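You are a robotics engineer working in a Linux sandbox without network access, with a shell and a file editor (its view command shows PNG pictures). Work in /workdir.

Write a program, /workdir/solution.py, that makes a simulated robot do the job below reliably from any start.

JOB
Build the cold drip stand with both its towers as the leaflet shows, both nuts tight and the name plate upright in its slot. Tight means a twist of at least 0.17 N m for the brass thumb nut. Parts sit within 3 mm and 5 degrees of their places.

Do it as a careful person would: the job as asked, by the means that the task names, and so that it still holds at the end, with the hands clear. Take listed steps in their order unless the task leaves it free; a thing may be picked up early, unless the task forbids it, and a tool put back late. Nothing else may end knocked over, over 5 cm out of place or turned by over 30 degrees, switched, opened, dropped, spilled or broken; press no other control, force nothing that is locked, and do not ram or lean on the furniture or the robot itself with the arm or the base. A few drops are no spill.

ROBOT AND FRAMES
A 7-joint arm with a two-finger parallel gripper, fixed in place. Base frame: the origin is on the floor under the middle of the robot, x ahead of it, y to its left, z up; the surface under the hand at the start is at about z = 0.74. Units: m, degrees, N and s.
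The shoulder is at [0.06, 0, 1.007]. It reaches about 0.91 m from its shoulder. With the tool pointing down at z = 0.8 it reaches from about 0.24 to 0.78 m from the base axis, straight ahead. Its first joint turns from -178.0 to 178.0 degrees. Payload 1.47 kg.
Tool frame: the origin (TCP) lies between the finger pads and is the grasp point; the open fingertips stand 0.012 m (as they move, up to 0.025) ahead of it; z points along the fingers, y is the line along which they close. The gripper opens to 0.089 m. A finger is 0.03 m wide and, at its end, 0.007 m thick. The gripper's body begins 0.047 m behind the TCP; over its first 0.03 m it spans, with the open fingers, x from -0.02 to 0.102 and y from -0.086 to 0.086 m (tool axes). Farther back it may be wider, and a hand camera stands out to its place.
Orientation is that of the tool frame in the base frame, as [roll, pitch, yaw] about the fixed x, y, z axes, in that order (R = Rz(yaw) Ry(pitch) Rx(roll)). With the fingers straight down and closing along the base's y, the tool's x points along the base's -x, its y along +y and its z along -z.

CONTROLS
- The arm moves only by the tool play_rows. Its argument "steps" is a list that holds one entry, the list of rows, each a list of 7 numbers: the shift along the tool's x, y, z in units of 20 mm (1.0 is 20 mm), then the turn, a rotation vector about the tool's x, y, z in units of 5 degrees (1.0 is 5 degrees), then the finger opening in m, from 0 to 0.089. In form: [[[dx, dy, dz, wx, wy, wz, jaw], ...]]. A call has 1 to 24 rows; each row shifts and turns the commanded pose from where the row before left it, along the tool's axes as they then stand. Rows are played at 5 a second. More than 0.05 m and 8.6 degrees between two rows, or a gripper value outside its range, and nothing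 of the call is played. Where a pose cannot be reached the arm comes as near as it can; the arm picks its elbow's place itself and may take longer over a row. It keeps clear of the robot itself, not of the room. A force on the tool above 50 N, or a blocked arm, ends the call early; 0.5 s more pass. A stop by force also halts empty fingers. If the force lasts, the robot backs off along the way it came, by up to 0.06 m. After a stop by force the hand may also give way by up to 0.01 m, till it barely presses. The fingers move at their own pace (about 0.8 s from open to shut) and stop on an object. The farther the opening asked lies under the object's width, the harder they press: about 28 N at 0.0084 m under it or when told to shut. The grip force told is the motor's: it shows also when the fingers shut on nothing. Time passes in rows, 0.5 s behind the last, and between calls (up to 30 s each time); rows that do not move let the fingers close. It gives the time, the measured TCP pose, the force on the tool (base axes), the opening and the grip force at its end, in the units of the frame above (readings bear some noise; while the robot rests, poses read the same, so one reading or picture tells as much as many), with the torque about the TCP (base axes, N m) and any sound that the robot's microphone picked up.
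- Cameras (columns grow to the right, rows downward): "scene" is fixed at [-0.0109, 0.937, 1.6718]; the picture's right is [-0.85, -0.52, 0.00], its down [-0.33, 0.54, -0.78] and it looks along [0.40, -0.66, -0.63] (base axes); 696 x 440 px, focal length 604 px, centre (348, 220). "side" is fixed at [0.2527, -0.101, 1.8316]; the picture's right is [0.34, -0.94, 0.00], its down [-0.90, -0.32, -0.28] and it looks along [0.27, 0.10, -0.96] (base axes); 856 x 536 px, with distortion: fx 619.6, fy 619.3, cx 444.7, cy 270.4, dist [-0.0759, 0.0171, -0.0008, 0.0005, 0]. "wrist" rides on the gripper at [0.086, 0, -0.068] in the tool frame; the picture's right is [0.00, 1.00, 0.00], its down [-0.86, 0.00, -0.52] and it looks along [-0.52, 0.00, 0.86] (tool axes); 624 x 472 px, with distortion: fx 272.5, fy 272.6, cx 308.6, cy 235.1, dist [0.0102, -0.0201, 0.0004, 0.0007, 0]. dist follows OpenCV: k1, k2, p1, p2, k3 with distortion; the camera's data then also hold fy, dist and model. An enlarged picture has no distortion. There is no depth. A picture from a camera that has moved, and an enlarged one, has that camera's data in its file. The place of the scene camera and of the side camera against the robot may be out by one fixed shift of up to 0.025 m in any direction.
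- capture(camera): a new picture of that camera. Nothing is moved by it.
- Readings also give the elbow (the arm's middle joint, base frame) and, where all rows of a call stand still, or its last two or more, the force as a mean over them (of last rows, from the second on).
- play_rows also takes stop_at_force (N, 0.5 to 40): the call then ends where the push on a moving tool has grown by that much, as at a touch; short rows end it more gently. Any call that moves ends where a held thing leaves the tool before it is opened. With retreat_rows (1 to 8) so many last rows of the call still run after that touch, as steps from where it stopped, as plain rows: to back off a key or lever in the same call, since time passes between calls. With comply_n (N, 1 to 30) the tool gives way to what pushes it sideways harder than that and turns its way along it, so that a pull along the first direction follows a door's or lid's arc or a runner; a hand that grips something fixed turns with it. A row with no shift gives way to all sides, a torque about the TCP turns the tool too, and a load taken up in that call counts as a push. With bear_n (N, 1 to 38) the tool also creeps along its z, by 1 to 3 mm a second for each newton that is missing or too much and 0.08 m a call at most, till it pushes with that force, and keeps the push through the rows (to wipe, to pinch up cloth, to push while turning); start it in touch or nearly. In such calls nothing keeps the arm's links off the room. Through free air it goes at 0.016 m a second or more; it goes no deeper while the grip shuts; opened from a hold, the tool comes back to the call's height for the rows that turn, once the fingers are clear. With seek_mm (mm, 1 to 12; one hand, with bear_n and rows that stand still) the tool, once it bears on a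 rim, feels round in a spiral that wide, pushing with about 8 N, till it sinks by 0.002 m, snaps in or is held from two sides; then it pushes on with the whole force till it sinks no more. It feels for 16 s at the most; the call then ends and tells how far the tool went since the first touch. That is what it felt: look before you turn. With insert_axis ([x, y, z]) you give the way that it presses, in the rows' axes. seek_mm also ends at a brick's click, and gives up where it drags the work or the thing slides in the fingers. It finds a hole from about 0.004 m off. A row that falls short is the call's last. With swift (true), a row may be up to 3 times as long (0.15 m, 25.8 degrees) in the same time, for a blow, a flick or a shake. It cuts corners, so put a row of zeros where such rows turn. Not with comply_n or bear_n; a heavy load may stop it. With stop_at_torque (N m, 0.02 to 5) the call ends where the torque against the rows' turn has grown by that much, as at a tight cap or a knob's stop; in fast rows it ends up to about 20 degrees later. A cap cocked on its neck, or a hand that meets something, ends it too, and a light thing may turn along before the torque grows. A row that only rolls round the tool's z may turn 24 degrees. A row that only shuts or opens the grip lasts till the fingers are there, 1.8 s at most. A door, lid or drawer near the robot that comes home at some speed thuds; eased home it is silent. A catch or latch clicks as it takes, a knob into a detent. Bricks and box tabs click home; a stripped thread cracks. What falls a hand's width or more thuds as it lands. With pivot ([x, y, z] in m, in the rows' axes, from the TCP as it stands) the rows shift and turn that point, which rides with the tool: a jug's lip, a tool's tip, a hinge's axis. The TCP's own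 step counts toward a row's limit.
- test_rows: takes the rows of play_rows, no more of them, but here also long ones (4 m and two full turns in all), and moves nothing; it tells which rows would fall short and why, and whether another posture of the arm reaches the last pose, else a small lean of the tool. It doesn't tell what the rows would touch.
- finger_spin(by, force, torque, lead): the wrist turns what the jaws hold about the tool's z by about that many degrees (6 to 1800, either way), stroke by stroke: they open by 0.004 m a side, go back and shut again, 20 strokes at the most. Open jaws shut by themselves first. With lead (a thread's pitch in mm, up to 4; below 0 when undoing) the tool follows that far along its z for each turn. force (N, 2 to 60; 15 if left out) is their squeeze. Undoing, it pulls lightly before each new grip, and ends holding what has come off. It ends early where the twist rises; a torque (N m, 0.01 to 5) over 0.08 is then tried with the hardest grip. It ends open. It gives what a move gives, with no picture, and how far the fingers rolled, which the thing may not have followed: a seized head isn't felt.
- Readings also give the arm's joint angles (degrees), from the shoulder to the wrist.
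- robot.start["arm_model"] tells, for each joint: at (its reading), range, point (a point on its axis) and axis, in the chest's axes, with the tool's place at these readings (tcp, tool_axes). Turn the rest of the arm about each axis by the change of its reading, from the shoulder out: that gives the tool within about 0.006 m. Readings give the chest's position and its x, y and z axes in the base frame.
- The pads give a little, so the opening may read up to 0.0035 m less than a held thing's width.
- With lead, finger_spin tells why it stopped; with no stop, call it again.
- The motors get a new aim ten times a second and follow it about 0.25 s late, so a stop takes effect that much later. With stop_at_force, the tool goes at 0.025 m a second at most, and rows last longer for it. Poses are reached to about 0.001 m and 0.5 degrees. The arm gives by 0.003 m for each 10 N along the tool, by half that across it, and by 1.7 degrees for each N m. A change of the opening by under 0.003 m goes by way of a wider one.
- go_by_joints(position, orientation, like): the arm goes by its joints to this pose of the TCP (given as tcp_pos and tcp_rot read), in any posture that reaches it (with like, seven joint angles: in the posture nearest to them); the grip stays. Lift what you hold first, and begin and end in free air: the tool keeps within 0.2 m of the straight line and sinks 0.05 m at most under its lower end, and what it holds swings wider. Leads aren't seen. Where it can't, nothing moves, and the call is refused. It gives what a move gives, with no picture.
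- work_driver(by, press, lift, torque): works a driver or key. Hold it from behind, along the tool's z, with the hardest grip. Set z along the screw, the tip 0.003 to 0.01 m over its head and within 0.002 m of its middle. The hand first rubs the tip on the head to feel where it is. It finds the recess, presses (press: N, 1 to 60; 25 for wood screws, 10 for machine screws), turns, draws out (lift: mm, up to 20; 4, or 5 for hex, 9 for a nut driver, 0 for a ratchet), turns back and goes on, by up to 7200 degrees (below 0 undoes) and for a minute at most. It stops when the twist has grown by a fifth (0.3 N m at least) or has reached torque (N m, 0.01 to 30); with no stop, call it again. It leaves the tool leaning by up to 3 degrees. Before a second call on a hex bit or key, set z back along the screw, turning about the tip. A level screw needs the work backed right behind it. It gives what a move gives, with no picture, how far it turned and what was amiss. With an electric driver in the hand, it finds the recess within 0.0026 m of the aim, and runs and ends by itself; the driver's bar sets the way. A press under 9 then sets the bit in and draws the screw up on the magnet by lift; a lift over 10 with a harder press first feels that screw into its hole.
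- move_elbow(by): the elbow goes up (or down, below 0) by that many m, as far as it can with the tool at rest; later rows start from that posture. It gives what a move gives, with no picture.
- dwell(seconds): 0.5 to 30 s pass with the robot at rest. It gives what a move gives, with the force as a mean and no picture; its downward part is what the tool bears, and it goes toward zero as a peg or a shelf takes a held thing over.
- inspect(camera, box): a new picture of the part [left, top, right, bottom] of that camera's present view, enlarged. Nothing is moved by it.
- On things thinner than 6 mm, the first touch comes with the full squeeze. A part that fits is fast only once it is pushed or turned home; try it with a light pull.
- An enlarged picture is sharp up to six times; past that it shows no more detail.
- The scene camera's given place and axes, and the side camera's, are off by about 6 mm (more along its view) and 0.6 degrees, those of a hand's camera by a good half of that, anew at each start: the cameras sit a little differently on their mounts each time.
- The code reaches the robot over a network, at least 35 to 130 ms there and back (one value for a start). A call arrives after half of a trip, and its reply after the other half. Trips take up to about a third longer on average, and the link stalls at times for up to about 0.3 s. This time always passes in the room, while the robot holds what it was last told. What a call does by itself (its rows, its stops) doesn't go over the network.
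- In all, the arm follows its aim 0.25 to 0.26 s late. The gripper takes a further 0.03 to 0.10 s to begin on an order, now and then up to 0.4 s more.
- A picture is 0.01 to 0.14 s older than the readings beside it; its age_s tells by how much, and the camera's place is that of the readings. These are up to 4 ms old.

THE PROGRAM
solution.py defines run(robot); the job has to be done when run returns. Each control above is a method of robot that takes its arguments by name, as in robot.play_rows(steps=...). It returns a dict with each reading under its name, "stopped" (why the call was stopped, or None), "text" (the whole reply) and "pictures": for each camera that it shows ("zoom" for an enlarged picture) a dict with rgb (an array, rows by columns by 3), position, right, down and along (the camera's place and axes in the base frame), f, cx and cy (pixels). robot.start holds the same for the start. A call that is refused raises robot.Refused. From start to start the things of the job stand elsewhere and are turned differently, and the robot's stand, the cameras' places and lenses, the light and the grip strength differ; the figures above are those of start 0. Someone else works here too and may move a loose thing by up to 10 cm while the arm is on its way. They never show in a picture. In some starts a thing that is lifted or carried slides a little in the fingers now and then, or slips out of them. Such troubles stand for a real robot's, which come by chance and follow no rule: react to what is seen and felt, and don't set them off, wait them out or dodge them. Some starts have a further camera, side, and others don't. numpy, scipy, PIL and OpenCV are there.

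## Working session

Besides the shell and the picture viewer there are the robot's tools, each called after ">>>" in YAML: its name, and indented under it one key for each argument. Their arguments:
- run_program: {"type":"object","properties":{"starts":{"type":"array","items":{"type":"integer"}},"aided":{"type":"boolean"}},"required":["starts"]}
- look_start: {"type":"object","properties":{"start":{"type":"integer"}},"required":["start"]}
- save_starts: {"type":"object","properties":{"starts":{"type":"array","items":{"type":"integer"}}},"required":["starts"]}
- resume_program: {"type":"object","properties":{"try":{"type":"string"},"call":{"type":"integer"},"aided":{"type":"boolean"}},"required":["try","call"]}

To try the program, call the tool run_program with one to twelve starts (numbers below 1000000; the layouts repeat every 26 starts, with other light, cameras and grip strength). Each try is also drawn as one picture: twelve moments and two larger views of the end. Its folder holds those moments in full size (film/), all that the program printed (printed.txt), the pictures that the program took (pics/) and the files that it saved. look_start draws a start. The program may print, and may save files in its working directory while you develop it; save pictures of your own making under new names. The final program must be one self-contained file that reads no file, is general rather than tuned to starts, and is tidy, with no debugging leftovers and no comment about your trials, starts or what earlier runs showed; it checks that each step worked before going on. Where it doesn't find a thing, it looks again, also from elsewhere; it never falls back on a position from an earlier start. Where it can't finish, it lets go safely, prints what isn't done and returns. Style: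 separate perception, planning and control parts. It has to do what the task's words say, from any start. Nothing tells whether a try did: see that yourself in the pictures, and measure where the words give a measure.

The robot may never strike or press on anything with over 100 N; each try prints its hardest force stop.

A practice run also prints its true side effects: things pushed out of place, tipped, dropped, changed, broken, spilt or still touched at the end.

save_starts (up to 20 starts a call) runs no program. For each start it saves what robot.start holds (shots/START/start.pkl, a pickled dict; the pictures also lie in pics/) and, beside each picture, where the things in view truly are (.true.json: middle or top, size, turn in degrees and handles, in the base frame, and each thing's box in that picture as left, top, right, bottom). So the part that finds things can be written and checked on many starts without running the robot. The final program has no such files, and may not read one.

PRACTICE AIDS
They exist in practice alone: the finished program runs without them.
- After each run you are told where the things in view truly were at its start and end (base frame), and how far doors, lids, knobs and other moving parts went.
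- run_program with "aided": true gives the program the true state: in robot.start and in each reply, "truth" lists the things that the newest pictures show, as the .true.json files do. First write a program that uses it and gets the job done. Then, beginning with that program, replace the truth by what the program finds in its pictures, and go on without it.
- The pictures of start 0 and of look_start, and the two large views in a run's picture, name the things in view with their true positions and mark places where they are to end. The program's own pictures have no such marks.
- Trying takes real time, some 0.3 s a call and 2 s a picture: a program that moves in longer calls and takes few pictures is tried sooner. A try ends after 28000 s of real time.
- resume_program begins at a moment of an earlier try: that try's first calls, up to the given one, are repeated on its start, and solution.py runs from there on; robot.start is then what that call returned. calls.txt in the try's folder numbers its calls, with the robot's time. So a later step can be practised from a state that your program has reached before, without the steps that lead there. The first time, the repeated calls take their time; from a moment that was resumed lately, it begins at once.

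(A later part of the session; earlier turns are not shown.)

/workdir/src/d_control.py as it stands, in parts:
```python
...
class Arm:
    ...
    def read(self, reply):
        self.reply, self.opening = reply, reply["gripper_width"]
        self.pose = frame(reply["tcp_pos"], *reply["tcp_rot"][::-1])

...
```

```bash
cd /workdir && cat src/d_control.py src/e_job.py
```

```text
# ======================================================================================
# Control
# ======================================================================================

SURVEY_BOX, CLOSE_BOX = [104, 0, 520, 314], [130, 125, 490, 397]
SQUEEZE = 0.012         # by how much the opening asked lies under a held part's width
NUT_PITCH_MM, NUT_TORQUE = 1.0, 0.22


class Mishap(Exception):
    """A step didn't work, but may if it is tried again."""


def line(start, goal, step=0.04, turn_step=8.0):
    """Evenly spaced poses after the start, up to the goal."""
    shift, turn = goal[:3, 3] - start[:3, 3], turn_between(start, goal)
    count = int(max(np.linalg.norm(shift) / step, np.linalg.norm(turn) / turn_step)) + 1
    poses = [shifted(start, shift * (i + 1) / count) for i in range(count)]
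    for i, pose in enumerate(poses):
        pose[:3, :3] = start[:3, :3] @ Rotation.from_rotvec(turn * (i + 1) / count, degrees=True).as_matrix()
    return poses


class Aim:
    """A Kalman filter for the robot's commanded pose: rows shift it, and readings scatter about it."""
    SCATTER = np.diag([0.001] * 3 + [0.004] * 3) ** 2

    def __init__(self, pose):
        self.pose, self.doubt = pose, 2 * self.SCATTER

    def follow(self, goal, measured):
        x, y, z = goal[:3, 3] - self.pose[:3, 3]
        lever = np.eye(6)
        lever[:3, 3:] = [[0, z, -y], [-z, 0, x], [y, -x, 0]]
        doubt = lever @ self.doubt @ lever.T + 0.02 * self.SCATTER
        gain = doubt @ np.linalg.inv(doubt + self.SCATTER)
        error = gain @ np.r_[measured[:3, 3] - goal[:3, 3],
                             Rotation.from_matrix(measured[:3, :3] @ goal[:3, :3].T).as_rotvec()]
        self.pose, self.doubt = shifted(goal, error[:3]), doubt - gain @ doubt
        self.pose[:3, :3] = Rotation.from_rotvec(error[3:]).as_matrix() @ goal[:3, :3]

    def halt(self, measured):
        """Takes the measured position as the commanded one, as after a stop on a straight way."""
        self.pose = shifted(self.pose, measured[:3, 3] - self.pose[:3, 3])
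        self.doubt[:3, :3] += self.SCATTER[:3, :3]


class Arm:
    def __init__(self, robot):
        self.robot, self.mount = robot, Mount()
        self.hand, self.jaw = Hand(WIDEST), WIDEST
        self.read(robot.start)
        self.aim = Aim(self.pose)

    def read(self, reply):
        self.reply, self.opening = reply, reply["gripper_width"]
        self.pose = frame(reply["tcp_pos"], *reply["tcp_rot"][::-1])

    def look(self, box):
        picture = self.robot.inspect(camera="wrist", box=box)["pictures"]["zoom"]
        dev_shot(self, picture)  # DEV
        return View(picture, self.pose, self.opening, self.mount)

    def play(self, poses, **options):
        """Moves through the poses, and tells whether the last was reached without a stop."""
        for first in range(0, len(poses), 24):
            batch = poses[first:first + 24]
            rows = [np.r_[(np.linalg.inv(a) @ b)[:3, 3] / 0.02, turn_between(a, b) / 5, self.jaw].tolist()
                    for a, b in zip([self.aim.pose] + batch, batch)]
            self.read(self.robot.play_rows(steps=[rows], **options))
            dev_move(self, batch, options)  # DEV
            if (self.reply["stopped"] or np.linalg.norm(self.pose[:3, 3] - batch[-1][:3, 3]) > 0.008
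                    or np.linalg.norm(turn_between(self.pose, batch[-1])) > 4):
                if "stop_at_force" in options:
                    self.aim.halt(self.pose)
                else:
                    self.aim = Aim(self.pose)
                return False
            if first + 24 < len(poses):
                self.aim.pose = batch[-1]
            else:
                self.aim.follow(batch[-1], self.pose)
        return True

    def travel(self, legs):
        """Moves along the legs, with a short rest after each so that no corner is cut."""
        poses = []
        for leg in legs:
            if len(leg) > 2 or not np.allclose(leg[0], leg[1], atol=0.001):
                poses += [pose for a, b in zip(leg, leg[1:]) for pose in line(a, b)] + [leg[-1]]
        arrived = self.play(poses or [legs[-1][-1]])
        self.check_hold()
        if not arrived:
            raise Mishap(f"the arm didn't get where it was going ({self.reply['stopped']})")

    def rise(self, height, step=0.015):
        goal = raised(self.aim.pose, height)
        self.play(line(self.aim.pose, goal, step) + [goal])

    def feel_toward(self, goal, force):
        """Goes straight from the measured pose to the goal, and tells whether something was touched before it."""
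        self.aim = Aim(self.pose)
        return not self.play(line(self.pose, goal, 0.006), stop_at_force=force, comply_n=20)

    def line_up(self, goal):
        """Comes down toward a goal in short steps, until the reading shows no level error."""
        self.play(line(self.aim.pose, raised(goal, 0.009), 0.008))
        for height in spaced(0.0075, 0, 0.0015):
            self.feel_toward(raised(goal, height), 5)
            if apart(self.pose, goal) < 0.0004:
                break

    def seek(self):
        """Bears down on a rim and feels round until the held part sinks."""
        self.play([self.aim.pose] * 3, bear_n=8, seek_mm=4)
        self.aim = Aim(self.pose)

    def elbow_has_strayed(self):
        return abs(self.reply["joint angles"][2]) > 30

    def straighten_elbow(self):
        joints, way = self.reply["joint angles"], polar(self.pose)
        with suppress(self.robot.Refused):
            self.read(self.robot.go_by_joints(position=self.reply["tcp_pos"], orientation=self.reply["tcp_rot"],
                                              like=[way.bearing, joints[1], 0, joints[3], 0, joints[5], -way.twist]))
            print('    straighten', joints, self.reply['joint angles'], self.reply['t'])  # DEV
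            self.aim = Aim(self.pose)

    def set_jaw(self, opening):
        self.jaw = float(np.clip(opening, 0, WIDEST))
        self.play([self.aim.pose])

    def grip(self, width):
        """Shuts the fingers, and tells whether they hold something of that width."""
        self.set_jaw(width - SQUEEZE)
        return -0.004 < self.opening - width < 0.003

    def release(self, opening):
        self.hand = Hand(min(opening, WIDEST))
        self.set_jaw(opening)

    def held(self):
        return Part(self.hand.kind, self.pose @ self.hand.hold)

    def check_hold(self):
        if self.hand.kind is not None and self.opening < self.jaw + 0.003:
            name, self.hand = self.hand.kind.name, Hand(self.jaw)
            raise Mishap(f"the {name} slipped out of the fingers")

    def spin_nut(self):
        """Runs the held nut down its thread until the twist rises. The fingers end open."""
        self.hand = Hand(NUT.width + RELEASE_PLAY)
        self.jaw = self.hand.opening
        for _ in range(5):
            self.read(self.robot.finger_spin(by=1800, force=15, torque=NUT_TORQUE, lead=NUT_PITCH_MM))
            print('    spin', self.reply['fingers rolled'], self.reply['tcp_pos'], self.reply['tcp_rot'], self.reply['stopped'], self.reply['t'])  # DEV
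            if self.reply["stopped"]:
                break
        self.aim = Aim(self.pose)

    def twist_nut(self):
        """Turns the gripped nut in small steps until it is tight, and gives the twist that it took."""
        twists = []
        for _ in range(40):
            self.play([self.aim.pose @ frame(yaw=1.5)])
            twists.append(self.reply["moment"][2])
            if len(twists) >= 3 and np.mean(twists[-3:]) >= NUT_TORQUE:
                break
        print('    twists', twists)  # DEV
        return np.convolve(twists, np.ones(3) / 3, "valid").max()


# ======================================================================================
# The job
# ======================================================================================

SURVEY_OFFSETS = (0.0, 0.10, -0.10)
TOWER_KINDS = (GLASS, BASKET, DISC, VALVE, TANK, LID)
HOVER = 0.022           # from a held part's foot down to what it goes into, while it is looked at
SEATED = 0.0025         # how far over its seat a part may come to rest
TIGHT = 0.17
MISHAPS_PER_STEP = 6


class Job:
    def __init__(self, robot):
        self.arm = Arm(robot)
        self.scene = Scene(*find_table(robot.start["pictures"]["scene"]))
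        self.off_centre = {}    # for each tower, how far its topmost part sits from its axis

    # ---- Moving

    def go_to(self, goal, floor=None):
        arm = self.arm
        if arm.hand.kind is None and arm.elbow_has_strayed():
            way = polar(arm.pose)
            self.follow_route(Polar(np.clip(way.distance, 0.4, 0.5), way.bearing, way.twist).at(TABLE_Z + 0.40), floor)
            arm.straighten_elbow()
        self.follow_route(goal, floor)

    def follow_route(self, goal, floor):
        scene, arm = self.scene, self.arm
        if scene.stand is None:
            legs = route(None, arm.aim.pose, goal, arm.hand, TABLE_Z + 0.32)
        else:
            legs = route(Room(scene), arm.aim.pose, goal, arm.hand, floor or travel_floor(scene, arm.hand))
        if legs is None:
            raise Mishap("there is no clear way for the arm")
        arm.travel(legs)

    # ---- Looking round

    def views_from(self, poses, box):
        self.arm.release(WIDEST)
        views = []
        for pose in poses:
            self.go_to(pose, TABLE_Z + 0.17)
            views.append(self.arm.look(box))
        return views

    def close_views(self, site):
        views = self.views_from(close_poses(self.scene, site), SURVEY_BOX)
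        for view in views:
            view.hide_leaflet(self.scene.leaflet)
        return views

    def place_stand(self, survey):
        """Finds table, leaflet and stand in the survey, and tells whether that worked.

        The stand is then measured from close by, and while it is bare the camera is calibrated on it.
        """
        scene, mount = self.scene, None if self.scene.built else self.arm.mount
        if scene.leaflet is None:
            scene.table, scene.table_size = TableMap(survey, scene.table, np.add(scene.table_size, 0.1)).table()
            scene.leaflet = TableMap(survey, scene.table, scene.table_size).leaflet()
        stand = None if scene.leaflet is None else find_stand(map_of(survey, scene), scene)
        if stand is not None:
            scene.stand = fit_stand(survey, replace(scene, stand=stand), mount)
            scene.stand = fit_stand(survey + self.close_views(scene.stand[:3, 3]), scene, mount)
            print('stand', scene.stand[:2, 3] * 1000, yaw_of(scene.stand), 'mount', self.arm.mount.error * 1000)  # DEV
        return stand is not None

    def examine(self, site):
        """Looks at a site from three sides, and notes a missing part that is there in any attitude."""
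        scene = self.scene
        views = [view.without(scene.known()) for view in self.close_views(site)]
        area, found = TableMap(views, frame((*site[:2], TABLE_Z)), (0.16, 0.16)), []
        for kind in set(scene.missing()):
            found += [find_lying(views, kind, middle) for middle in area.patches(scene, kind, 1)]
        score, part = max(found, key=lambda item: item[0], default=(0, None))
        if score > 0.45:
            scene.loose.append(part)

    def find_missing(self, survey, earlier):
        """Adds the upright parts in the survey, and examines newcomers, poor matches and odd patches."""
        scene = self.scene
        found = find_parts(map_of(survey, scene), scene)
        scene.loose += found
        for part, score in found.items():
            stayed = any(other.kind is part.kind and apart(other.pose, part.pose) < 0.004 for other in earlier)
            print('    found', part.kind.name, (part.pose[:2, 3] * 1000).round(), '%.2f' % score, stayed)  # DEV
            if score < 0.5 or (earlier and not stayed):
                scene.loose.remove(part)
                self.examine(part.middle)
        for kind in set(scene.missing()):
            views = [view.without(scene.known()) for view in survey]
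            for site in map_of(views, scene).patches(scene, kind, scene.missing().count(kind) + 1):
                if kind in scene.missing() and all(part.gap_to(site) > 0 for part in scene.loose):
                    self.examine(site)

    def take_stock(self):
        """Finds leaflet, stand and loose parts, with further rounds of views while anything is missing."""
        scene, survey, placed = self.scene, [], False
        earlier = list(scene.loose)
        for offset in SURVEY_OFFSETS:
            survey += self.views_from(survey_poses(scene, offset), SURVEY_BOX)
            if not placed:
                placed = self.place_stand(survey)
                scene.loose = [] if placed else scene.loose
            if placed:
                self.find_missing(survey, earlier)
                print('stock', len(scene.loose), 'missing', [kind.name for kind in scene.missing()])  # DEV
                if not scene.missing():
                    return
        if not placed:
            raise Mishap("the stand's base wasn't found")

    # ---- Picking and setting down

    def pick(self, part, grasp):
        """Looks at a part from close by, grips it and lifts it."""
        arm, name = self.arm, part.kind.name
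        arm.jaw = arm.hand.opening = grasp.opening
        self.go_to(grasp.lookout(part))
        pose = locate(arm.look(CLOSE_BOX), part)
        if pose is None:
            raise Mishap(f"the {name} isn't where it was")
        part.pose = pose
        tool = grasp.tool(part)
        arm.play(line(arm.aim.pose, raised(grasp.lookout(part), 0.006 - LOOK_AHEAD), 0.01))
        if arm.feel_toward(tool, 6) and arm.pose[2, 3] > tool[2, 3] + 0.002:
            raise Mishap(f"the fingers met something beside the {name}")
        if not arm.grip(grasp.width):
            raise Mishap(f"the fingers didn't get hold of the {name}")
        self.scene.loose.remove(part)
        arm.hand = grasp.taken(part, arm.pose)
        arm.rise(grasp.lookout(part)[2, 3] - tool[2, 3])
        arm.check_hold()

    def set_down(self, release):
        """Lowers the held part onto the table by touch and lets it go."""
        arm = self.arm
        self.go_to(raised(release, 0.025))
        arm.feel_toward(raised(release, -0.004), 4)
        arm.check_hold()
        part = arm.held().settled()
        arm.release(arm.hand.opening + FINGER_PLAY)
        self.scene.loose.append(part)
        arm.rise(arm.hand.above(arm.pose, part.top + LOOK_AHEAD)[2, 3] - arm.pose[2, 3])

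    def make(self, move):
        print('  move', move.part.kind.name, (move.part.pose[:3, 3] * 1000).round(), 'tilt %.0f' % tilt_of(move.part.pose), np.array(polar(move.grasp.tool(move.part))), '->', np.array(polar(move.release)))  # DEV
        self.pick(move.part, move.grasp)
        self.set_down(move.release)

    def clear_the_way(self):
        """Moves the parts that the growing stand would shut in."""
        for part in list(self.scene.loose):
            move = plan_move(self.scene, part) if will_be_shut_in(self.scene, part) else None
            if move is not None:
                self.make(move)

    def fetch(self, kind, seat):
        """Picks a part of the kind from above, after standing it up or moving it or a neighbour if need be."""
        scene = self.scene
        for _ in range(6):
            parts = sorted((part for part in scene.loose if part.kind is kind), key=lambda part: apart(part.pose, seat))
            if not parts:
                raise Mishap(f"no {kind.name} was found")
            for part in parts:
                grasp = best_grasp(scene, part, building_grasps(part), polar(self.arm.pose).twist)
                if grasp is not None:
                    return self.pick(part, grasp)
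            move = next(filter(None, (plan_access(scene, part) for part in parts)), None)
            if move is None:
                break
            self.make(move)
        raise Mishap(f"the {kind.name} can't be reached")

    def empty_hand(self):
        """Sets a held part down on a free spot, or takes the empty fingers off what they touch."""
        arm = self.arm
        if arm.hand.kind is not None:
            part = arm.held()
            release = free_spot(self.scene, part, arm.hand, 0.0)
            if release is None:
                raise Mishap(f"there is no free spot for the {part.kind.name}")
            self.set_down(release)
        else:
            arm.release(arm.opening + RELEASE_PLAY)
            arm.rise(0.05, 0.005)

    # ---- Building

    def rest_pose(self, kind, seat):
        """Where a part is lowered to: in line with the part under it, but drawn a little toward the axis."""
        offset = self.off_centre.get(seat, np.zeros(3))
        pull = 0.0 if kind is DISC else min(1.0, 0.0004 / (np.linalg.norm(offset) + 1e-9))
        return shifted(raised(self.scene.seat_pose(kind, seat), kind.let_go), offset * (1 - pull))

    def insert(self, seat):
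        """Lowers the held part by touch until it sits, a nut on its thread and a disc over its ledge."""
        arm, scene, kind = self.arm, self.scene, self.arm.hand.kind
        rest, entry = self.rest_pose(kind, seat), kind.entry - kind.seat - kind.let_go
        for _ in range(4):
            self.go_to(raised(placement(scene, rest, arm.hand, polar(arm.pose).twist), entry + HOVER))
            view = arm.look(CLOSE_BOX)
            if len(scene.built) < 2 and not shows_base(view.without([arm.held()]), scene):
                raise Mishap("the stand's base isn't where it was")
            arm.hand.hold = hold_in(view, kind, arm.hand.hold)
            arm.line_up(raised(placement(scene, rest, arm.hand, polar(arm.pose).twist), entry + 0.003))
            short = self.lower(rest)
            if SEATED < short < entry + SEATED and kind is not DISC:
                arm.seek()
                short = self.lower(rest)
            if -0.0035 < short < SEATED:
                return
            arm.rise(entry + HOVER - short, 0.003)
        raise Mishap(f"the {kind.name} doesn't go into its place")

    def lower(self, rest):
        """Lowers the held part as long as it gives way, and tells how far it stays over the rest pose."""
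        arm, kind = self.arm, self.arm.hand.kind
        beyond, force = {DISC: (0.0, 3), COLUMN: (0.005, 10)}.get(kind, (0.005, 5))
        short = arm.held().pose[2, 3] - rest[2, 3]
        while True:
            arm.feel_toward(raised(arm.pose, -short - beyond), force)
            arm.check_hold()
            before, short = short, arm.held().pose[2, 3] - rest[2, 3]
            print('    short %.1f' % (short * 1000), ((arm.held().pose - rest)[:2, 3] * 1000).round(1))  # DEV
            if short < SEATED or before - short < 0.007:
                return short

    def tighten(self, seat):
        """Spins the held nut down, then grips it anew and twists it until the wrist feels that it is tight."""
        arm, nut = self.arm, Part(NUT, self.scene.seat_pose(NUT, seat))
        if DEV_SKIP: return arm.release(NUT.width + RELEASE_PLAY)  # DEV
        tool = top_grasp(NUT, polar(nut.pose).bearing + 30 - yaw_of(nut.pose)).tool(nut)
        taken = 0.0
        for _ in range(4):
            if taken < TIGHT / 2:
                arm.spin_nut()
            arm.play(line(arm.aim.pose, raised(tool, 0.003), 0.01))
            arm.feel_toward(tool, 6)
            taken = arm.twist_nut() if arm.grip(NUT.width) else 0.0
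            arm.release(NUT.width + RELEASE_PLAY)
            if taken > TIGHT + 0.01:
                return
        raise Mishap("the thumb nut doesn't get tight")

    def press_disc(self, seat):
        """Presses the disc flat onto its ledge with the shut fingers, and checks its height."""
        arm, disc = self.arm, Part(DISC, self.scene.seat_pose(DISC, seat))
        arm.rise(0.015)
        arm.set_jaw(0)
        tool = arm.hand.above(arm.aim.pose, disc.top)
        for force in (4, 8):
            arm.feel_toward(raised(tool, -0.004), force)
            print('    disc %.1f' % ((arm.pose - tool)[2, 3] * 1000))  # DEV
            if abs(arm.pose[2, 3] - tool[2, 3]) < SEATED:
                return
        raise Mishap("the spreader disc doesn't lie flat")

    def check_seat(self, kind, seat):
        """Looks at a part that was just put in its place, and notes how it sits."""
        arm, part = self.arm, Part(kind, self.scene.seat_pose(kind, seat))
        arm.rise(arm.hand.above(arm.pose, part.top + LOOK_AHEAD)[2, 3] - arm.pose[2, 3])
        found = pose_near(arm.look(CLOSE_BOX), kind, part.pose)
        if found is None or tilt_of(found) > 5:
            raise Mishap(f"the {kind.name} doesn't sit in its place")
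        if kind in TOWER_KINDS and kind is not DISC:
            self.off_centre[seat] = (found - part.pose)[:3, 3] * (1, 1, 0)

    def install(self, kind, seat):
        self.fetch(kind, self.scene.seat_pose(kind, seat))
        self.insert(seat)
        if kind is NUT:
            self.tighten(seat)
        else:
            self.arm.release(kind.width + RELEASE_PLAY)
        if kind is DISC:
            self.press_disc(seat)
        self.check_seat(kind, seat)
        self.scene.built.append((kind, seat))

    def build(self):
        """Works through the leaflet, and after each mishap takes stock anew."""
        scene, mishaps = self.scene, Counter()
        while scene.left_to_do():
            try:
                if mishaps:
                    self.empty_hand()
                self.take_stock()
                self.clear_the_way()
                while scene.left_to_do():
                    self.install(*scene.left_to_do()[0])
            except Mishap as mishap:
                step = scene.left_to_do()[0]
                mishaps[step] += 1
                if mishaps[step] == MISHAPS_PER_STEP:
                    raise
                print(f"Looking again: {mishap}.")
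                dev_mishap(self, step, mishap)  # DEV

    def withdraw(self):
        self.empty_hand()
        self.go_to(Polar(0.33, polar(self.scene.table).bearing).at(TABLE_Z + 0.38))


def run(robot):
    job = Job(robot)
    for stage in (job.build, job.withdraw):
        try:
            stage()
        except (Mishap, robot.Refused) as reason:
            print(f"Stopped: {reason}.")
    left = job.scene.left_to_do()
    print("Not done: " + ", ".join(kind.name for kind, _ in left) if left else "The stand is built.")
    print('\n' * 1000)  # DEV
```

```bash
cd /workdir && cat dev/hooks.py dev/lib.py dev/ev.py dev/tab.py dev/callno.py dev/x8.py dev/ed.py; ls dev
```

```text
import pickle, time, sys
np.set_printoptions(suppress=True, precision=2, linewidth=200)
DEV_CALLS, DEV_STATE, DEV_SKIP = [0], None, True
def dev_shot(arm, picture):
    DEV_CALLS[0] += 1
    d = dict({k: v for k, v in picture.items() if k != 'rgb'}, tool=arm.pose, width=arm.opening, t=arm.reply['t'], mount=arm.mount.error.copy(),
             tag=sys._getframe(2).f_code.co_name, kind=arm.hand.kind and arm.hand.kind.name, hold=arm.hand.hold, truth=arm.reply.get('truth'),
             png=cv2.imencode('.png', picture['rgb'][..., ::-1])[1])
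    with open('shots.pk', 'ab') as f: pickle.dump(d, f)
    print('   shot', DEV_CALLS[0] - 1)
def dev_move(arm, batch, options):
    r = arm.reply
    print('   %-11s t%.0f n%d' % (sys._getframe(2).f_code.co_name, r['t'], len(batch)), (arm.pose[:3, 3] * 1000).round(1), 'err', ((arm.pose[:3, 3] - batch[-1][:3, 3]) * 1000).round(1),
          'F', r['ft_force'], 'w %.1f/%.0f' % (r['gripper_width'] * 1000, r['grip_force']), 'J3 %.0f J7 %.0f' % (r['joint angles'][2], r['joint angles'][6]), (r['stopped'] or '')[:70], r.get('sound') or '')
def dev_save(job, name):
    s = job.scene
    pickle.dump(dict(table=s.table, size=s.table_size, stand=s.stand, leaflet=s.leaflet, loose=[(p.kind.name, p.pose) for p in s.loose], built=[(k.name, q) for k, q in s.built], off=job.off_centre,
                     mount=job.arm.mount.error, aim=job.arm.aim.pose, jaw=job.arm.jaw, t=job.arm.reply['t'], tool=job.arm.pose, hand=(job.arm.hand.opening, job.arm.hand.kind and job.arm.hand.kind.name, job.arm.hand.hold)),
                open('state_%s.pkl' % name, 'wb'))
DEV_MISHAPS = []
def dev_mishap(job, step, mishap):
    DEV_MISHAPS.append(step); dev_save(job, 'm%d' % len(DEV_MISHAPS))
    print('!! mishap m%d t %.1f' % (len(DEV_MISHAPS), job.arm.reply['t']))
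    if DEV_SKIP and str(mishap).startswith('no '):
        print('SKIPPED', step[0].name); job.scene.built.append(step)
def _wrap():
    install, stock, clear, init = Job.install, Job.take_stock, Job.clear_the_way, Job.__init__
    def _install(job, kind, seat):
        n = len(job.scene.built)
        print('== step', n, kind.name, 't', job.arm.reply['t'], 'cpu %.0f' % time.process_time()); dev_save(job, n)
        install(job, kind, seat)
    def _init(job, robot):
        if DEV_STATE is None: return init(job, robot)
        d = pickle.loads(DEV_STATE); K = {k.name: k for k in LEAFLET_ORDER}; K[None] = None
        job.arm = Arm(robot); job.off_centre = d.get('off', {})
        job.scene = Scene(d['table'], d['size'], d['stand'], d['leaflet'], [Part(K[n], p) for n, p in d['loose']], [(K[n], q) for n, q in d['built']])
        o, k, h = d.get('hand', (d['jaw'], None, None))
        job.arm.mount.error = d['mount']; job.arm.aim = Aim(d['aim']); job.arm.jaw = d['jaw']; job.arm.hand = Hand(o, K[k], h)
        job.skip = DEV_RESUME
    def _stock(job):
        if getattr(job, 'skip', None) == 'step': return
        if getattr(job, 'skip', None) == 'mishap': job.skip = None; job.empty_hand()
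        stock(job)
    def _clear(job):
        if getattr(job, 'skip', None) == 'step': job.skip = None; return
        clear(job)
    Job.install, Job.take_stock, Job.clear_the_way, Job.__init__ = _install, _stock, _clear, _init
_wrap()
import glob,pickle,json,time,sys
exec(''.join(open(f).read() for f in sorted(glob.glob('/workdir/src/[a-e]_*.py'))))
np.set_printoptions(suppress=True,precision=2,linewidth=190)
def mkview(s,mount):
    r=s['tcp_rot']; return View(s,frame(s['tcp_pos'],r[2],r[1],r[0]),s.get('width',.089),mount)
NAMES=dict(carafe=CARAFE,column=COLUMN,glass=GLASS,basket=BASKET,disc=DISC,valve=VALVE,tank=TANK,lid=LID)
def truth(st): return [(NAMES[t['name'].split()[-1]],frame((*t['centre'][:2],.74))) for t in json.load(open(f'/workdir/shots/{st%26}/pics/000_side.true.json'))['things']]
def start(st): return pickle.load(open(f'/workdir/shots/{st}/start.pkl','rb'))
def draw(view,rgb,items,scale=1):
    im=cv2.resize(rgb,None,fx=scale,fy=scale,interpolation=cv2.INTER_CUBIC) if scale!=1 else rgb.copy()
    for edges,pose,col in items:
        _,px,_,sh=view.trace(edges,pose)
        for u in px[sh]: cv2.circle(im,tuple(np.int32(((u+.5)*scale-.5)*16)),14,col,-1,cv2.LINE_AA,4)
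    return im
def sheet(ims,cols,name='a',w=None):
    w=w or ims[0].shape[1]; h=int(w*ims[0].shape[0]/ims[0].shape[1]); ims=[cv2.resize(i,(w,h),interpolation=cv2.INTER_AREA) for i in ims]
    ims+=[ims[0]*0]*(-len(ims)%cols)
    cv2.imwrite(f'/workdir/pics/{name}.png',np.vstack([np.hstack(ims[i:i+cols]) for i in range(0,len(ims),cols)])[...,::-1])
def shots(run):
    out=[]
    with open(f'/workdir/runs/{run}/shots.pk','rb') as f:
        while True:
            try: s=pickle.load(f)
            except EOFError: break
            s['rgb']=cv2.imdecode(s['png'],1)[...,::-1].copy(); out.append(s)
    return out
def vw(s,mount=None): return View(s,s['tool'],s['width'],mount or Mount(s['mount']))
KINDS={k.name:k for k in LEAFLET_ORDER}
def state(run,n):
    d=pickle.load(open(f'/workdir/runs/{run}/state_{n}.pkl','rb'))
    return Scene(d['table'], d['size'], d['stand'], d['leaflet'], [Part(KINDS[n], p) for n, p in d['loose']], [(KINDS[n], q) for n, q in d['built']])
FIX={'015_start1':[-1.87,2.7,1.48,-3.08,5.49,7.14,-2.02],'015_start3':[1.07,1.39,1.97,3.04,0.05,-0.7,-0.12],'015_start4':[1.42,0.1,-1.58,0.27,0.17,0.18,-1.03],'015_start5':[0.89,3.27,4.95,-0.06,-0.55,-1.06,-0.06],'015_start6':[-0.9,0.97,4.65,4.71,1.01,1.79,0.53],'015_start7':[2.83,-2.68,-4.19,-1.37,0.22,2.98,0.45]}
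import io,contextlib
def quiet(f,*a,**k):
    b=io.StringIO()
    with contextlib.redirect_stdout(b): r=f(*a,**k)
    return r,b.getvalue().strip()
import sys,re
for run in sys.argv[1:]:
    print('####',run); last=None
    for l in open(f'/workdir/runs/{run}/printed.txt'):
        s=' '.join(l.split())
        if re.match(r'(LAID|MISHAP|no grasp|RECOVER|Looking|Stopped|SKIPPED|move|lying|stock|left)',s) or 'thud' in s or 'crack' in s or (s.startswith('locate') and 'colour 0.0' in s):
            s=re.sub(r'(\d)\.(?=[\s\]])',r'\1',s)[:105]
            if s!=last: print(' ',s)
            last=s
import sys,re
V=lambda s:','.join(s.split())
for run in sys.argv[1:]:
    print('####',run); line=''
    for l in open(f'/workdir/runs/{run}/printed.txt'):
        l=l.rstrip(); s=l.strip()
        if l.startswith('== step'):
            print(line); p=l.split(); line='%2s %-7s'%(p[2],l.split(' t ')[0].split()[-1])
        elif s.startswith('hold'):
            m=re.search(r'hold (\S+) \[(.*?)\] pitch (\S+)',l); v=np=[float(x) for x in m[2].split()]
            line+=' H%s'%m[1][1:]+('[%g,%g]'%(v[0],v[2]) if v[0] or v[2] else '')+('p'+m[3] if float(m[3]) else '')
        elif s.startswith('short'): line+=' s'+l.split()[1]
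        elif s.startswith('seek'): line+=' SEEK'
        elif s.startswith('disc'): line+=' d'+l.split()[1]
        elif s.startswith('twists'): line+=' T'+s[7:].replace(' ','')[-16:]
        elif s.startswith('standcheck'):
            m=re.search(r'\[(.*?)\] yaw (\S+) score (\S+) (\S+)',l); line+=' S[%s]%s'%(V(m[1]),m[4][1:])
        elif s.startswith('seat'):
            m=re.search(r'\[(.*?)\] free \[(.*?)\] tilt (\S+) scores (\S+) (\S+)',l)
            line+=' => [%s] t%s %s'%(V(m[1]),m[3],m[4][1:])
        elif 'Looking' in l: line+=' !!'+l[15:]
        elif s.startswith('move'): line+=' (move)'
        elif s.startswith('locate'): line+=' L%s'%l.split('score ')[1].split()[0][1:]
        elif l.startswith('stock'): line+=' '+l[:14]
        elif l.startswith('stand'): line+=' '+V(l[5:l.index(']')+9])
    print(line)
import sys,pickle
run=sys.argv[1]
for n in sys.argv[2:]:
    t=pickle.load(open(f'/workdir/runs/{run}/state_{n}.pkl','rb'))['t']
    print(n,t,[l.strip() for l in open(f'/workdir/runs/{run}/calls.txt') if l[0].isdigit() and abs(float(l.split()[1])-t)<.35])

SETS = [[(CARAFE, 1), (COLUMN, 1), (NUT, 1), (VALVE, 2)], [(PLATE, 1), (GLASS, 1), (LID, 3), (BASKET, 2)],
        [(TANK, 1), (DISC, 3), (BASKET, 1), (COLUMN, 1)], [(GLASS, 2), (VALVE, 1), (NUT, 2), (PLATE, 1)]]
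def put(job, part, gs, lean):
    scene, arm, kind = job.scene, job.arm, part.kind
    g = best_grasp(scene, part, gs)
    if not g: return None
    others = scene.without(part); room = Room(others); hand = Hand(g.opening, kind, g.hold)
    half = np.array(scene.table_size) / 2
    spots = carried(scene.table, lattice(spaced(-half[0], half[0], 0.02), spaced(-half[1], half[1], 0.02), [0]))
    d = np.linalg.norm(spots[:, :2] - SHOULDER[:2], axis=1)
    spots = spots[scene.on_table(spots, .10) & (d > .36) & (d < .62)]
    space = np.min([o.gap_to(spots) for o in others.known()], 0)
    spots = spots[space > .055]
    for spot in spots[np.argsort(np.linalg.norm(spots - part.middle, axis=1))]:
        for twist in (70, -110, 110, -70):
            tool = tool_pose(spot, polar(frame(spot)).bearing + twist, lean)
            tool = hand.above(shifted(tool, spot - Part(kind, tool @ hand.hold).middle), TABLE_Z + 0.001)
            if room.shaft_gap(raised(tool, .008), hand, .09, .008) >= .008:
                job.pick(part, g); job.set_down(tool)
                print('LAID', kind.name, scene.loose[-1].middle * 1000, 'tilt %.0f' % tilt_of(scene.loose[-1].pose))
                return scene.loose[-1]
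def lay(job, kind, how):
    for part in sorted([p for p in job.scene.loose if p.kind is kind], key=lambda p: abs(polar(p.pose).distance - .45)):
        if kind is PLATE: r = put(job, part, [top_grasp(kind, y, 0, kind.size[0], kind.deep_bite) for y in (90, 270)], 55)
        elif how == 3: r = put(job, part, [top_grasp(kind, y, -28, kind.size[0], kind.height - .0015) for y in range(0, 360, 15)], 74)
        elif kind is NUT: r = put(job, part, [top_grasp(kind, y, -28, None, kind.deep_bite) for y in range(0, 360, 15)], 48 if how == 1 else 62)
        else: r = put(job, part, [top_grasp(kind, y, -28, None, kind.deep_bite) for y in range(0, 360, 15)], 62)
        if r:
            if how == 2 and kind is not NUT: put(job, r, lying_grasps(r, 180, [-28]), 62)
            return
    print('no grasp', kind.name)
_inst = Job.install
def _inst2(job, kind, seat):
    _inst(job, kind, seat)
    if job.key < 2:
        print('SEATVIEWS', len(job.scene.built)); job.close_views(job.scene.stand[:3, 3])
Job.install = _inst2
_run = run
def run(robot):
    job = Job(robot); job.take_stock(); dev_save(job, 'up')
    job.key = DEV_KEYS[min(DEV_KEYS, key=lambda k: np.hypot(*(job.scene.stand[:2, 3] - k)))]
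    print('set', job.key)
    for item in SETS[job.key % 4]:
        try: lay(job, *item)
        except Mishap as m: print('MISHAP', m); job.empty_hand()
    dev_save(job, 'mlaid'); print('RECOVER')
    job.scene.loose = [p for p in job.scene.loose if not p.has_fallen]
    for stage in (job.build, job.withdraw):
        try: stage()
        except (Mishap, robot.Refused) as reason: print(f"Stopped: {reason}.")
    print('left', [k.name for k, _ in job.scene.left_to_do()]); print('\n' * 1000)
DEV_KEYS = {(.49, -.32): 0, (.52, .07): 1, (.42, .38): 2, (.53, .34): 3, (.47, .12): 4, (.35, .45): 5, (.49, .31): 6}
class Ed:
    def __init__(s,f): s.f='/workdir/src/'+f; s.s=open(s.f).read()
    def rep(s,a,b):
        assert s.s.count(a)==1,(s.s.count(a),a)
        s.s=s.s.replace(a,b); open(s.f,'w').write(s.s)
    def between(s,a,b,new):
        i=s.s.index(a); j=s.s.index(b,i+1) if b else len(s.s)
        s.s=s.s[:i]+new+s.s[j:]; open(s.f,'w').write(s.s)
base0.py
cal008.pkl
callno.py
cand.pkl
ed.py
ev.py
fall.py
fallen.pkl
fit0.pkl
hooks.py
lib.py
m1.py
m10.py
m11.py
m2.py
m3.py
m4.py
m5.py
m6.py
m7.py
m8.py
m9.py
p1.py
p10.py
p11.py
p12.py
p13.py
p14.py
p15.py
p16.py
p17.py
p18.py
p19.py
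p2.py
p20.py
p3.py
p4.py
p5.py
p6.py
p7.py
p8.py
p9.py
q1.py
q2.py
scenes.pkl
tab.py
x1.py
x2.py
x5.py
x6.py
x7.py
x8.py
```

```bash
cd /workdir && cat > dev/p21.py <<'E'
exec(open('/workdir/dev/lib.py').read())
import matplotlib; matplotlib.use('Agg')
E
python3 -c "import matplotlib" ; python3 dev/ev.py 021_start15 | head -40; python3 dev/tab.py 021_start15 | cut -c1-200; python3 dev/ev.py 021_start8 | head -60; python3 dev/tab.py 021_start8 | cut -c1-200 | head -30
```

```text
#### 021_start15
  stock 20 missing []
  MISHAP the water tank isn't where it was
  MISHAP the fingers didn't get hold of the spreader disc
  LAID filter basket [519.14 98.45 766.01] tilt 83
  LAID column [137.34 615.28 753.52] tilt 90
  RECOVER
  lying water tank [431.5 547.4 769.7] bottom 0.5 0.81/1 0.80/1 0.80/0 0.79/1 0.57/8 0.56/10 0.54/12 0.49/1
  lying column [435 558.1 789.3] bottom -0.5 0.17/22 0.16/158 0.15/22 0.14/164 0.13/164 0.12/158 0.08/9 0.0
  lying filter basket [431.8 547.6 766.2] bottom 3.7 0.48/179 0.39/20 0.37/13 0.37/20 0.36/14 0.35/12 0.34/
  lying column [525.2 109 787.3] bottom 0.8 0.20/142 0.19/150 0.18/38 0.17/89 0.16/90 0.15/91 0.14/91 0.13/
  lying filter basket [518.9 96.9 766.5] bottom 0.3 0.70/83 0.37/157 0.36/158 0.33/150 0.33/165 0.31/165 0.
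  lying column [137.2 616.2 753.1] bottom -1.0 0.81/90 0.70/86 0.68/96 0.68/83 0.67/92 0.64/89 0.61/83 0.52
  stock 20 missing []
  move filter basket [522 119 764] tilt 83 [ 0.46 9.54 -108.36 -28 -0 ] -> [ 0.48 7.86 91.88 55.44 -0 ]
  locate filter basket [522.7 119.1] shift 0.7 score 0.64 colour 0.0
  move column [ 95 640 753] tilt 90 [ 0.61 78.8 -107.85 -28 -0 ] -> [ 0.62 84.62 -91.75 61.88 -0 ]
  locate column [ 95.4 639.4] shift 0.2 score 0.70 colour 0.0
  move column [786 63 740] tilt 0 [ 0.73 4.98 0 10 -0 ] -> [ 0.66 10.54 0 10 -0 ]
  Looking again: the shelf can't be reached.
  stock 15 missing []
  Looking again: the shelf can't be reached.
  stock 15 missing []
  Looking again: the shelf can't be reached.
  stock 15 missing []
  Looking again: the shelf can't be reached.
  stock 15 missing []
  Looking again: the shelf can't be reached.
  stock 15 missing []
  Stopped: the shelf can't be reached.
  left ['shelf', 'thumb nut', 'thumb nut', 'brew glass', 'brew glass', 'filter basket', 'filter basket', 's
#### 021_start15
 [492.93,308.98],-44.960 stock 20 missi L.10 L.80 L.93 L.86 [492.84,309.08],-44.956 stock 20 missi (move) L.64
 0 plate   L.98 H.93[0.3,0.4] s6.7 s6.7 SEEK s-0.3 => [-1.4,0.1] t0.6 .99
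 1 carafe  L.74 H.70[-0.6,0] s-0.2 => [0.1,0.1] t0.2 .79
 2 carafe  L.78 H.66[-0.3,0] s2.1 => [-0.,0.6] t0.2 .69
 3 column  (move) L.70 L.96 H.83[-0.6,0] s-0.2 => [0.1,-0.6] t0.1 .73
 4 column  (move) L.97 L.95 H.84[-0.6,0] s-0.1 => [-0.2,0.4] t0.5 .68
 5 shelf   !!the shelf can't be reached. [492.76,309.15],-44.988 stock 15 missi
 5 shelf   !!the shelf can't be reached. [492.83,309.07],-44.987 stock 15 missi
 5 shelf   !!the shelf can't be reached. [492.66,309.1,],-44.990 stock 15 missi
 5 shelf   !!the shelf can't be reached. [492.73,309.19],-45.033 stock 15 missi
 5 shelf   !!the shelf can't be reached. [492.61,309.11],-44.978 stock 15 missi
 5 shelf  
#### 021_start8
  stock 20 missing []
  LAID water tank [543.21 235.35 768 ] tilt 90
  MISHAP the fingers didn't get hold of the spreader disc
  LAID filter basket [289.56 514.29 766 ] tilt 83
  LAID column [ 36.83 517.04 754 ] tilt 90
  RECOVER
  lying water tank [298.4 513.2 766 ] bottom -2.1 0.42/90 0.38/85 0.34/174 0.31/172 0.30/84 0.27/173 0.27/1
  lying column [271.7 542.8 788.1] bottom 1.4 0.27/143 0.22/135 0.21/89 0.18/143 0.17/45 0.15/142 0.13/81 0
  lying filter basket [289.7 516.4 766.9] bottom 0.6 0.74/84 0.41/173 0.35/167 0.35/165 0.34/179 0.33/159 0
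  lying spreader disc [281.7 530.2 748.7] bottom -1.4 0.41/155 0.39/141 0.37/108 0.37/134 0.35/136 0.34/167
  lying water tank [548.5 265 767.6] bottom -0.5 0.65/90 0.51/90 0.42/81 0.40/78 0.32/97 0.27/116 0.24/157 
  lying column [532 276.8 766.1] bottom -0.7 0.30/106 0.26/100 0.25/68 0.22/94 0.15/150 0.14/22 0.13/15 0.1
  lying spreader disc [566 259.5 760.1] bottom -1.3 0.33/82 0.32/83 0.29/85 0.28/84 0.28/153 0.26/89 0.25/8
  lying column [ 37.3 518.7 758.1] bottom -0.9 0.69/96 0.68/90 0.65/93 0.63/83 0.60/94 0.57/84 0.56/103 0.5
  lying spreader disc [ 41.5 517.2 760 ] bottom -0.5 0.50/89 0.48/91 0.46/84 0.44/96 0.43/91 0.41/83 0.39/9
  lying spreader disc [245.2 582.6 749.2] bottom -0.4 0.89/3 0.89/3 0.89/3 0.89/2 0.89/2 0.89/2 0.88/2 0.88
  stock 20 missing []
  move filter basket [305 501 765] tilt 84 [ 0.57 67.96 67.99 -28 -0 ] -> [ 0.52 72.32 -91.74 55.94 -0 ]
  locate filter basket [305.6 501.2] shift 0.2 score 0.73 colour 0.0
  move water tank [547 294 767] tilt 90 [ 0.55 26.03 -112.71 -28 -0 ] -> [ 0.53 19.73 91.73 61.7 -0 ]
  locate water tank [547.2 294.3] shift 0.5 score 0.67 colour 0.0
  move column [ -7 536 763] tilt 96 [ 0.52 92.07 -112.88 -28 -0 ] -> [ 0.53 96.09 -92.09 67 -0 ]
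  locate column [ -6 533.7] shift 2.3 score 0.39 colour 0.0
  move column [750 362 740] tilt 0 [ 0.78 27.59 15.09 30 -0 ] -> [ 0.67 28.3 15.19 30 -0 ]
  Looking again: the shelf doesn't sit in its place.
  stock 14 missing ['shelf']
  Looking again: no shelf was found.
  SKIPPED shelf
  stock 14 missing []
  Looking again: the brew glass doesn't go into its place.
  lying water tank [555.5 196.4 770.8] bottom 0.5 0.43/4 0.41/5 0.40/11 0.32/20 0.30/75 0.28/75 0.27/28 0.2
  lying water tank [556.7 194.8 769 ] bottom -0.2 0.48/1 0.42/4 0.38/13 0.31/13 0.31/18 0.27/21 0.26/29 0.2
  stock 12 missing []
  Looking again: the brew glass doesn't go into its place.
  lying water tank [556.8 194.9 769.3] bottom 0.1 0.49/0 0.41/5 0.38/13 0.30/77 0.29/19 0.26/22 0.25/6 0.22
  stock 12 missing []
  Looking again: the brew glass doesn't go into its place.
  lying water tank [556.6 194.7 769.2] bottom -0.0 0.49/1 0.41/12 0.39/13 0.37/14 0.31/15 0.29/6 0.27/21 0.
  stock 12 missing []
  Looking again: the brew glass doesn't go into its place.
  lying water tank [555.2 196.3 770.5] bottom 0.1 0.44/5 0.40/12 0.34/13 0.32/74 0.28/15 0.27/21 0.25/8 0.2
  lying water tank [362.4 263.3 770.8] bottom -1.2 0.41/98 0.33/90 0.32/75 0.32/90 0.29/92 0.29/82 0.28/74 
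  stock 11 missing ['water tank']
  lying water tank [556.6 194.8 769.3] bottom 0.1 0.48/1 0.42/4 0.37/15 0.30/15 0.27/5 0.27/20 0.24/29 0.23
  stock 12 missing []
  Looking again: the brew glass doesn't go into its place.
  lying water tank [555.4 196.3 770.3] bottom 0.0 0.43/4 0.41/4 0.40/16 0.34/14 0.30/21 0.29/22 0.26/28 0.2
  lying water tank [556.5 194.8 769.2] bottom 0.0 0.49/1 0.42/5 0.36/12 0.32/75 0.30/12 0.28/22 0.25/6 0.22
  stock 12 missing []
  Stopped: the brew glass doesn't go into its place.
  left ['brew glass', 'brew glass', 'filter basket', 'filter basket', 'spreader disc', 'spreader disc', 'dr
#### 021_start8
 [421.92,379.4,],-44.982 stock 20 missi L.64 L.75 L.89 L.91 [421.86,379.54],-44.989 stock 20 missi (move) L.73 (move) L.67
 0 plate   L.99 H.95[0.3,0.4] s1.8 => [-0.2,-0.2] t0.2 .99
 1 carafe  L.74 H.69 s0.2 => [0.2,0.3] t0.3 .71
 2 carafe  L.78 H.62[-0.3,3.2] s-0.2 => [-0.1,-0.2] t0.2 .72
 3 column  (move) L.39 L.42 H.82[0.9,0.8] s-0.7 => [-0.1,0.8] t0.1 .71
 4 column  (move) L.96 L.95 H.77 s0.0 => [-0.1,-0.5] t0.3 .66
 5 shelf   L.36 H.45[0.3,0.7] s-3.2 => [-1.3,0.7] t0.4 .26 !!the shelf doesn't sit in its place. [420.47,378.16],-45.150 stock 14 missi stock 14 missi stock 14 missi
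 5 shelf   !!no shelf was found. [420.33,378.37],-45.028 stock 14 missi
 6 nut     L.88 H.87 s-0.0 => [4.2,1.7] t0.8 .80
 7 nut     L.91 H.86[0.3,0] s7.4 s0.0 => [4.4,1.4] t0.5 .76
 8 glass   L.76 H.70[-0.3,0] s-5.0 H.71 s-4.7 H.71 s-4.9 H.70 s-5.8 !!the brew glass doesn't go into its place. [420.39,378.19],-44.914 stock 12 missi
 8 glass   L.85 H.65[-0.3,0] s-5.2 H.69 s-5.3 H.67 s-5.2 H.69 s-5.1 !!the brew glass doesn't go into its place. [420.49,378.18],-44.883 stock 12 missi
 8 glass   L.82 H.69[-0.3,0] s-4.7 H.70 s-4.6 H.65[0,0.4] s-4.9 H.68 s-5.0 !!the brew glass doesn't go into its place. [420.57,378.21],-44.878 stock 12 missi
 8 glass   L.81 H.69[0,0.4] s-5.3 H.70 s-5.0 H.69 s-4.3 H.69 s-5.9 !!the brew glass doesn't go into its place. [420.3,378.15],-44.891 stock 11 missi stock 12 missi
 8 glass   L.83 H.67 s-4.9 H.69 s-5.7 H.67 s-5.2 H.67 s-5.2 !!the brew glass doesn't go into its place. [420.47,378.13],-44.832 stock 12 missi
 8 glass   L.84 H.68[-0.3,0] s-4.8 H.69 s-4.4 H.66 s-6.1 H.69 s-5.8Traceback (most recent call last):
  File "<string>", line 1, in <module>
    import matplotlib
ModuleNotFoundError: No module named 'matplotlib'
```

```bash
cd /workdir && grep -n "step 5" -A28 runs/021_start8/printed.txt | head -60 | cut -c1-170
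```

```text
372:== step 5 shelf t 652.1 cpu 235
373-   travel      t657 n18 [245.  230.1 788. ] err [-1.7  1.1 -1.3] F [0.3, 0.0, -0.5] w 73.8/0 J3 29 J7 -94  
374-   shot 57
375-    locate shelf [252.  236.8] shift 9.5 score 0.36 colour 0.9
376-   pick        t658 n2 [251.3 236.9 773.8] err [-0.7  0.1 -1.5] F [-0.9, -0.4, 0.1] w 73.8/0 J3 30 J7 -91  
377-   feel_toward t659 n2 [251.4 236.1 762.7] err [-0.6 -0.7 -0. ] F [1.0, -0.1, 0.3] w 73.8/0 J3 31 J7 -88  
378-   set_jaw     t660 n1 [251.9 237.6 763.7] err [0.3 1.3 1. ] F [-0.3, 0.7, 3.5] w 58.1/24 J3 31 J7 -88  
379-   rise        t661 n3 [250.5 237.8 791. ] err [-1.2  1.   1.3] F [-0.2, -0.2, -1.1] w 58.1/23 J3 30 J7 -93  
380-   travel      t664 n13 [422.8 378.4 931.8] err [ 1.4 -1.6 -0.9] F [0.3, -0.1, -2.0] w 58.1/23 J3 27 J7 -84  
381-   shot 58
382-    hold 0.45 [0.3 0.  0.7] pitch 0.0
383-   line_up     t666 n2 [421.5 379.9 923.2] err [-0.1  0.1 -0.2] F [0.3, -0.4, -0.8] w 58.1/23 J3 27 J7 -83  
384-   feel_toward t667 n1 [421.4 379.8 921.5] err [-0.2  0.  -0.4] F [-0.3, 0.2, -1.3] w 58.1/22 J3 27 J7 -83  
385-   feel_toward t669 n8 [423.  379.4 881.2] err [ 1.6 -0.4  1.8] F [0.5, -1.1, 2.9] w 58.1/22 J3 26 J7 -81  
386-    short -3.2 [ 1.6 -0.5]
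387-   set_jaw     t670 n1 [422.3 379.2 879.3] err [-0.3 -0.3 -1.3] F [-0.3, -0.9, -0.2] w 70.4/0 J3 26 J7 -82  
388-   rise        t671 n4 [421.1 379.5 910.6] err [-1.4  0.1 -0.8] F [-0.1, -0.3, -1.0] w 70.4/0 J3 27 J7 -82  
389-   shot 59
390-    seat shelf [-1.3  0.7] free [-1.3  0.8 -0. ] tilt 0.4 scores 0.26 0.28
391-Looking again: the shelf doesn't sit in its place.
392-!! mishap m1 t 671.2
393-   set_jaw     t673 n1 [421.  379.5 910.4] err [-1.1  0.1 -0.8] F [-0.1, -0.2, -0.4] w 82.3/0 J3 27 J7 -82  
394-   rise        t676 n12 [423.4 379.4 959.9] err [ 1.6 -0.  -1.1] F [0.1, 0.0, -0.2] w 82.3/0 J3 28 J7 -84  
395-   set_jaw     t677 n1 [423.4 379.4 959.8] err [ 1.2  0.  -1. ] F [-0.1, 0.3, 0.5] w 88.6/0 J3 28 J7 -84  
396-   travel      t681 n18 [  41.6  522.2 1079. ] err [-0.1 -2.3 -2.6] F [0.1, 1.0, -0.1] w 88.6/0 J3 45 J7 -3  
397-   shot 60
398-   travel      t683 n5 [  42.3  500.6 1139.8] err [-0.1  0.9 -0.2] F [0.3, 0.4, 0.1] w 88.6/0 J3 48 J7 5  
399-    straighten [49.6, 9.8, 48.3, 80.1, -7.2, 93.5, 5.1] [88.5, 7.0, 3.9, 80.0, -0.3, 93.3, 0.3] 684.3
400-   travel      t687 n12 [ 211.1  334.9 1082.5] err [0.7 0.  0.9] F [-0.1, -1.5, 0.2] w 88.6/0 J3 -7 J7 4  
--
496:== step 5 shelf t 846.5 cpu 304
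497-Looking again: no shelf was found.
498-!! mishap m2 t 846.5
499-SKIPPED shelf
500-   set_jaw     t867 n1 [ 137.7  709.7 1068.8] err [ 1.  -0.3 -0.7] F [0.0, -0.5, 0.1] w 88.6/0 J3 30 J7 10  
501-   rise        t870 n12 [ 136.4  710.1 1119.3] err [-0.5  0.1 -0. ] F [0.9, -0.5, 0.9] w 88.6/0 J3 30 J7 8  
502-   set_jaw     t871 n1 [ 136.4  710.  1119.7] err [-0.4  0.   0.4] F [0.1, 0.5, 0.4] w 88.6/0 J3 30 J7 8  
503-   travel      t873 n10 [  40.4  524.6 1080.9] err [-1.3  0.1 -0.7] F [-0.9, 0.2, 0.1] w 88.6/0 J3 36 J7 -2  
504-   shot 90
505-   travel      t875 n5 [  41.7  501.2 1141. ] err [0.4 1.5 1. ] F [-0.3, -0.3, 0.7] w 88.6/0 J3 39 J7 4  
506-    straighten [57.9, 8.6, 38.6, 79.9, -5.3, 93.2, 3.9] [89.5, 7.0, 2.7, 79.9, -0.2, 93.0, 0.3] 876.5
507-   travel      t880 n12 [ 209.5  334.3 1081.4] err [-0.9 -0.6 -0.2] F [-0.5, 0.0, -0.5] w 88.6/0 J3 -7 J7 5  
508-   shot 91
509-   travel      t883 n11 [ 378.2  168.9 1083.4] err [0.9 0.3 1.8] F [0.3, 0.1, -1.0] w 88.6/0 J3 -20 J7 14  
510-   shot 92
511-   travel      t886 n13 [ 568.9    3.  1080.8] err [ 1.5 -0.5 -0.8] F [0.5, 0.4, 1.0] w 88.6/0 J3 -44 J7 5  
512-   shot 93
513-   travel      t888 n5 [ 558.7    2.3 1140.4] err [-1.3 -0.6  0.4] F [0.4, -0.3, 1.1] w 88.6/0 J3 -48 J7 -5  
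514-    straighten [42.5, 8.7, -47.5, 81.0, 6.4, 92.9, -4.8] [2.7, 6.2, -2.8, 80.9, 0.6, 92.7, -0.5] 889.5
515-   travel      t893 n12 [ 738.2  171.2 1078.2] err [ 0.5  1.7 -0.6] F [0.1, -0.1, 1.0] w 88.6/0 J3 3 J7 1  
516-   shot 94
517-   travel      t896 n12 [ 561.8  347.1 1081.7] err [-2.1 -0.   0.1] F [0.0, 0.3, -0.3] w 88.6/0 J3 12 J7 2  
518-   shot 95
519-   travel      t899 n12 [ 387.1  524.3 1079.2] err [ 1.7  0.3 -2.4] F [0.3, -0.3, -0.6] w 88.6/0 J3 23 J7 4  
520-   shot 96
521-   travel      t902 n12 [ 203.7  685.5 1078.9] err [ 0.1 -0.9  1.9] F [-0.3, 0.1, 0.7] w 88.6/0 J3 28 J7 8  
522-   shot 97
523-    stand scores [np.float64(0.93), np.float64(0.82), np.float64(0.83), np.float64(0.93), np.float64(0.63), np.float64(0.67)]
524-   set_jaw     t913 n1 [ 204.1  685.1 1079.1] err [ 0.5 -1.   1. ] F [-0.2, 0.6, 0.5] w 88.6/0 J3 28 J7 8  
```

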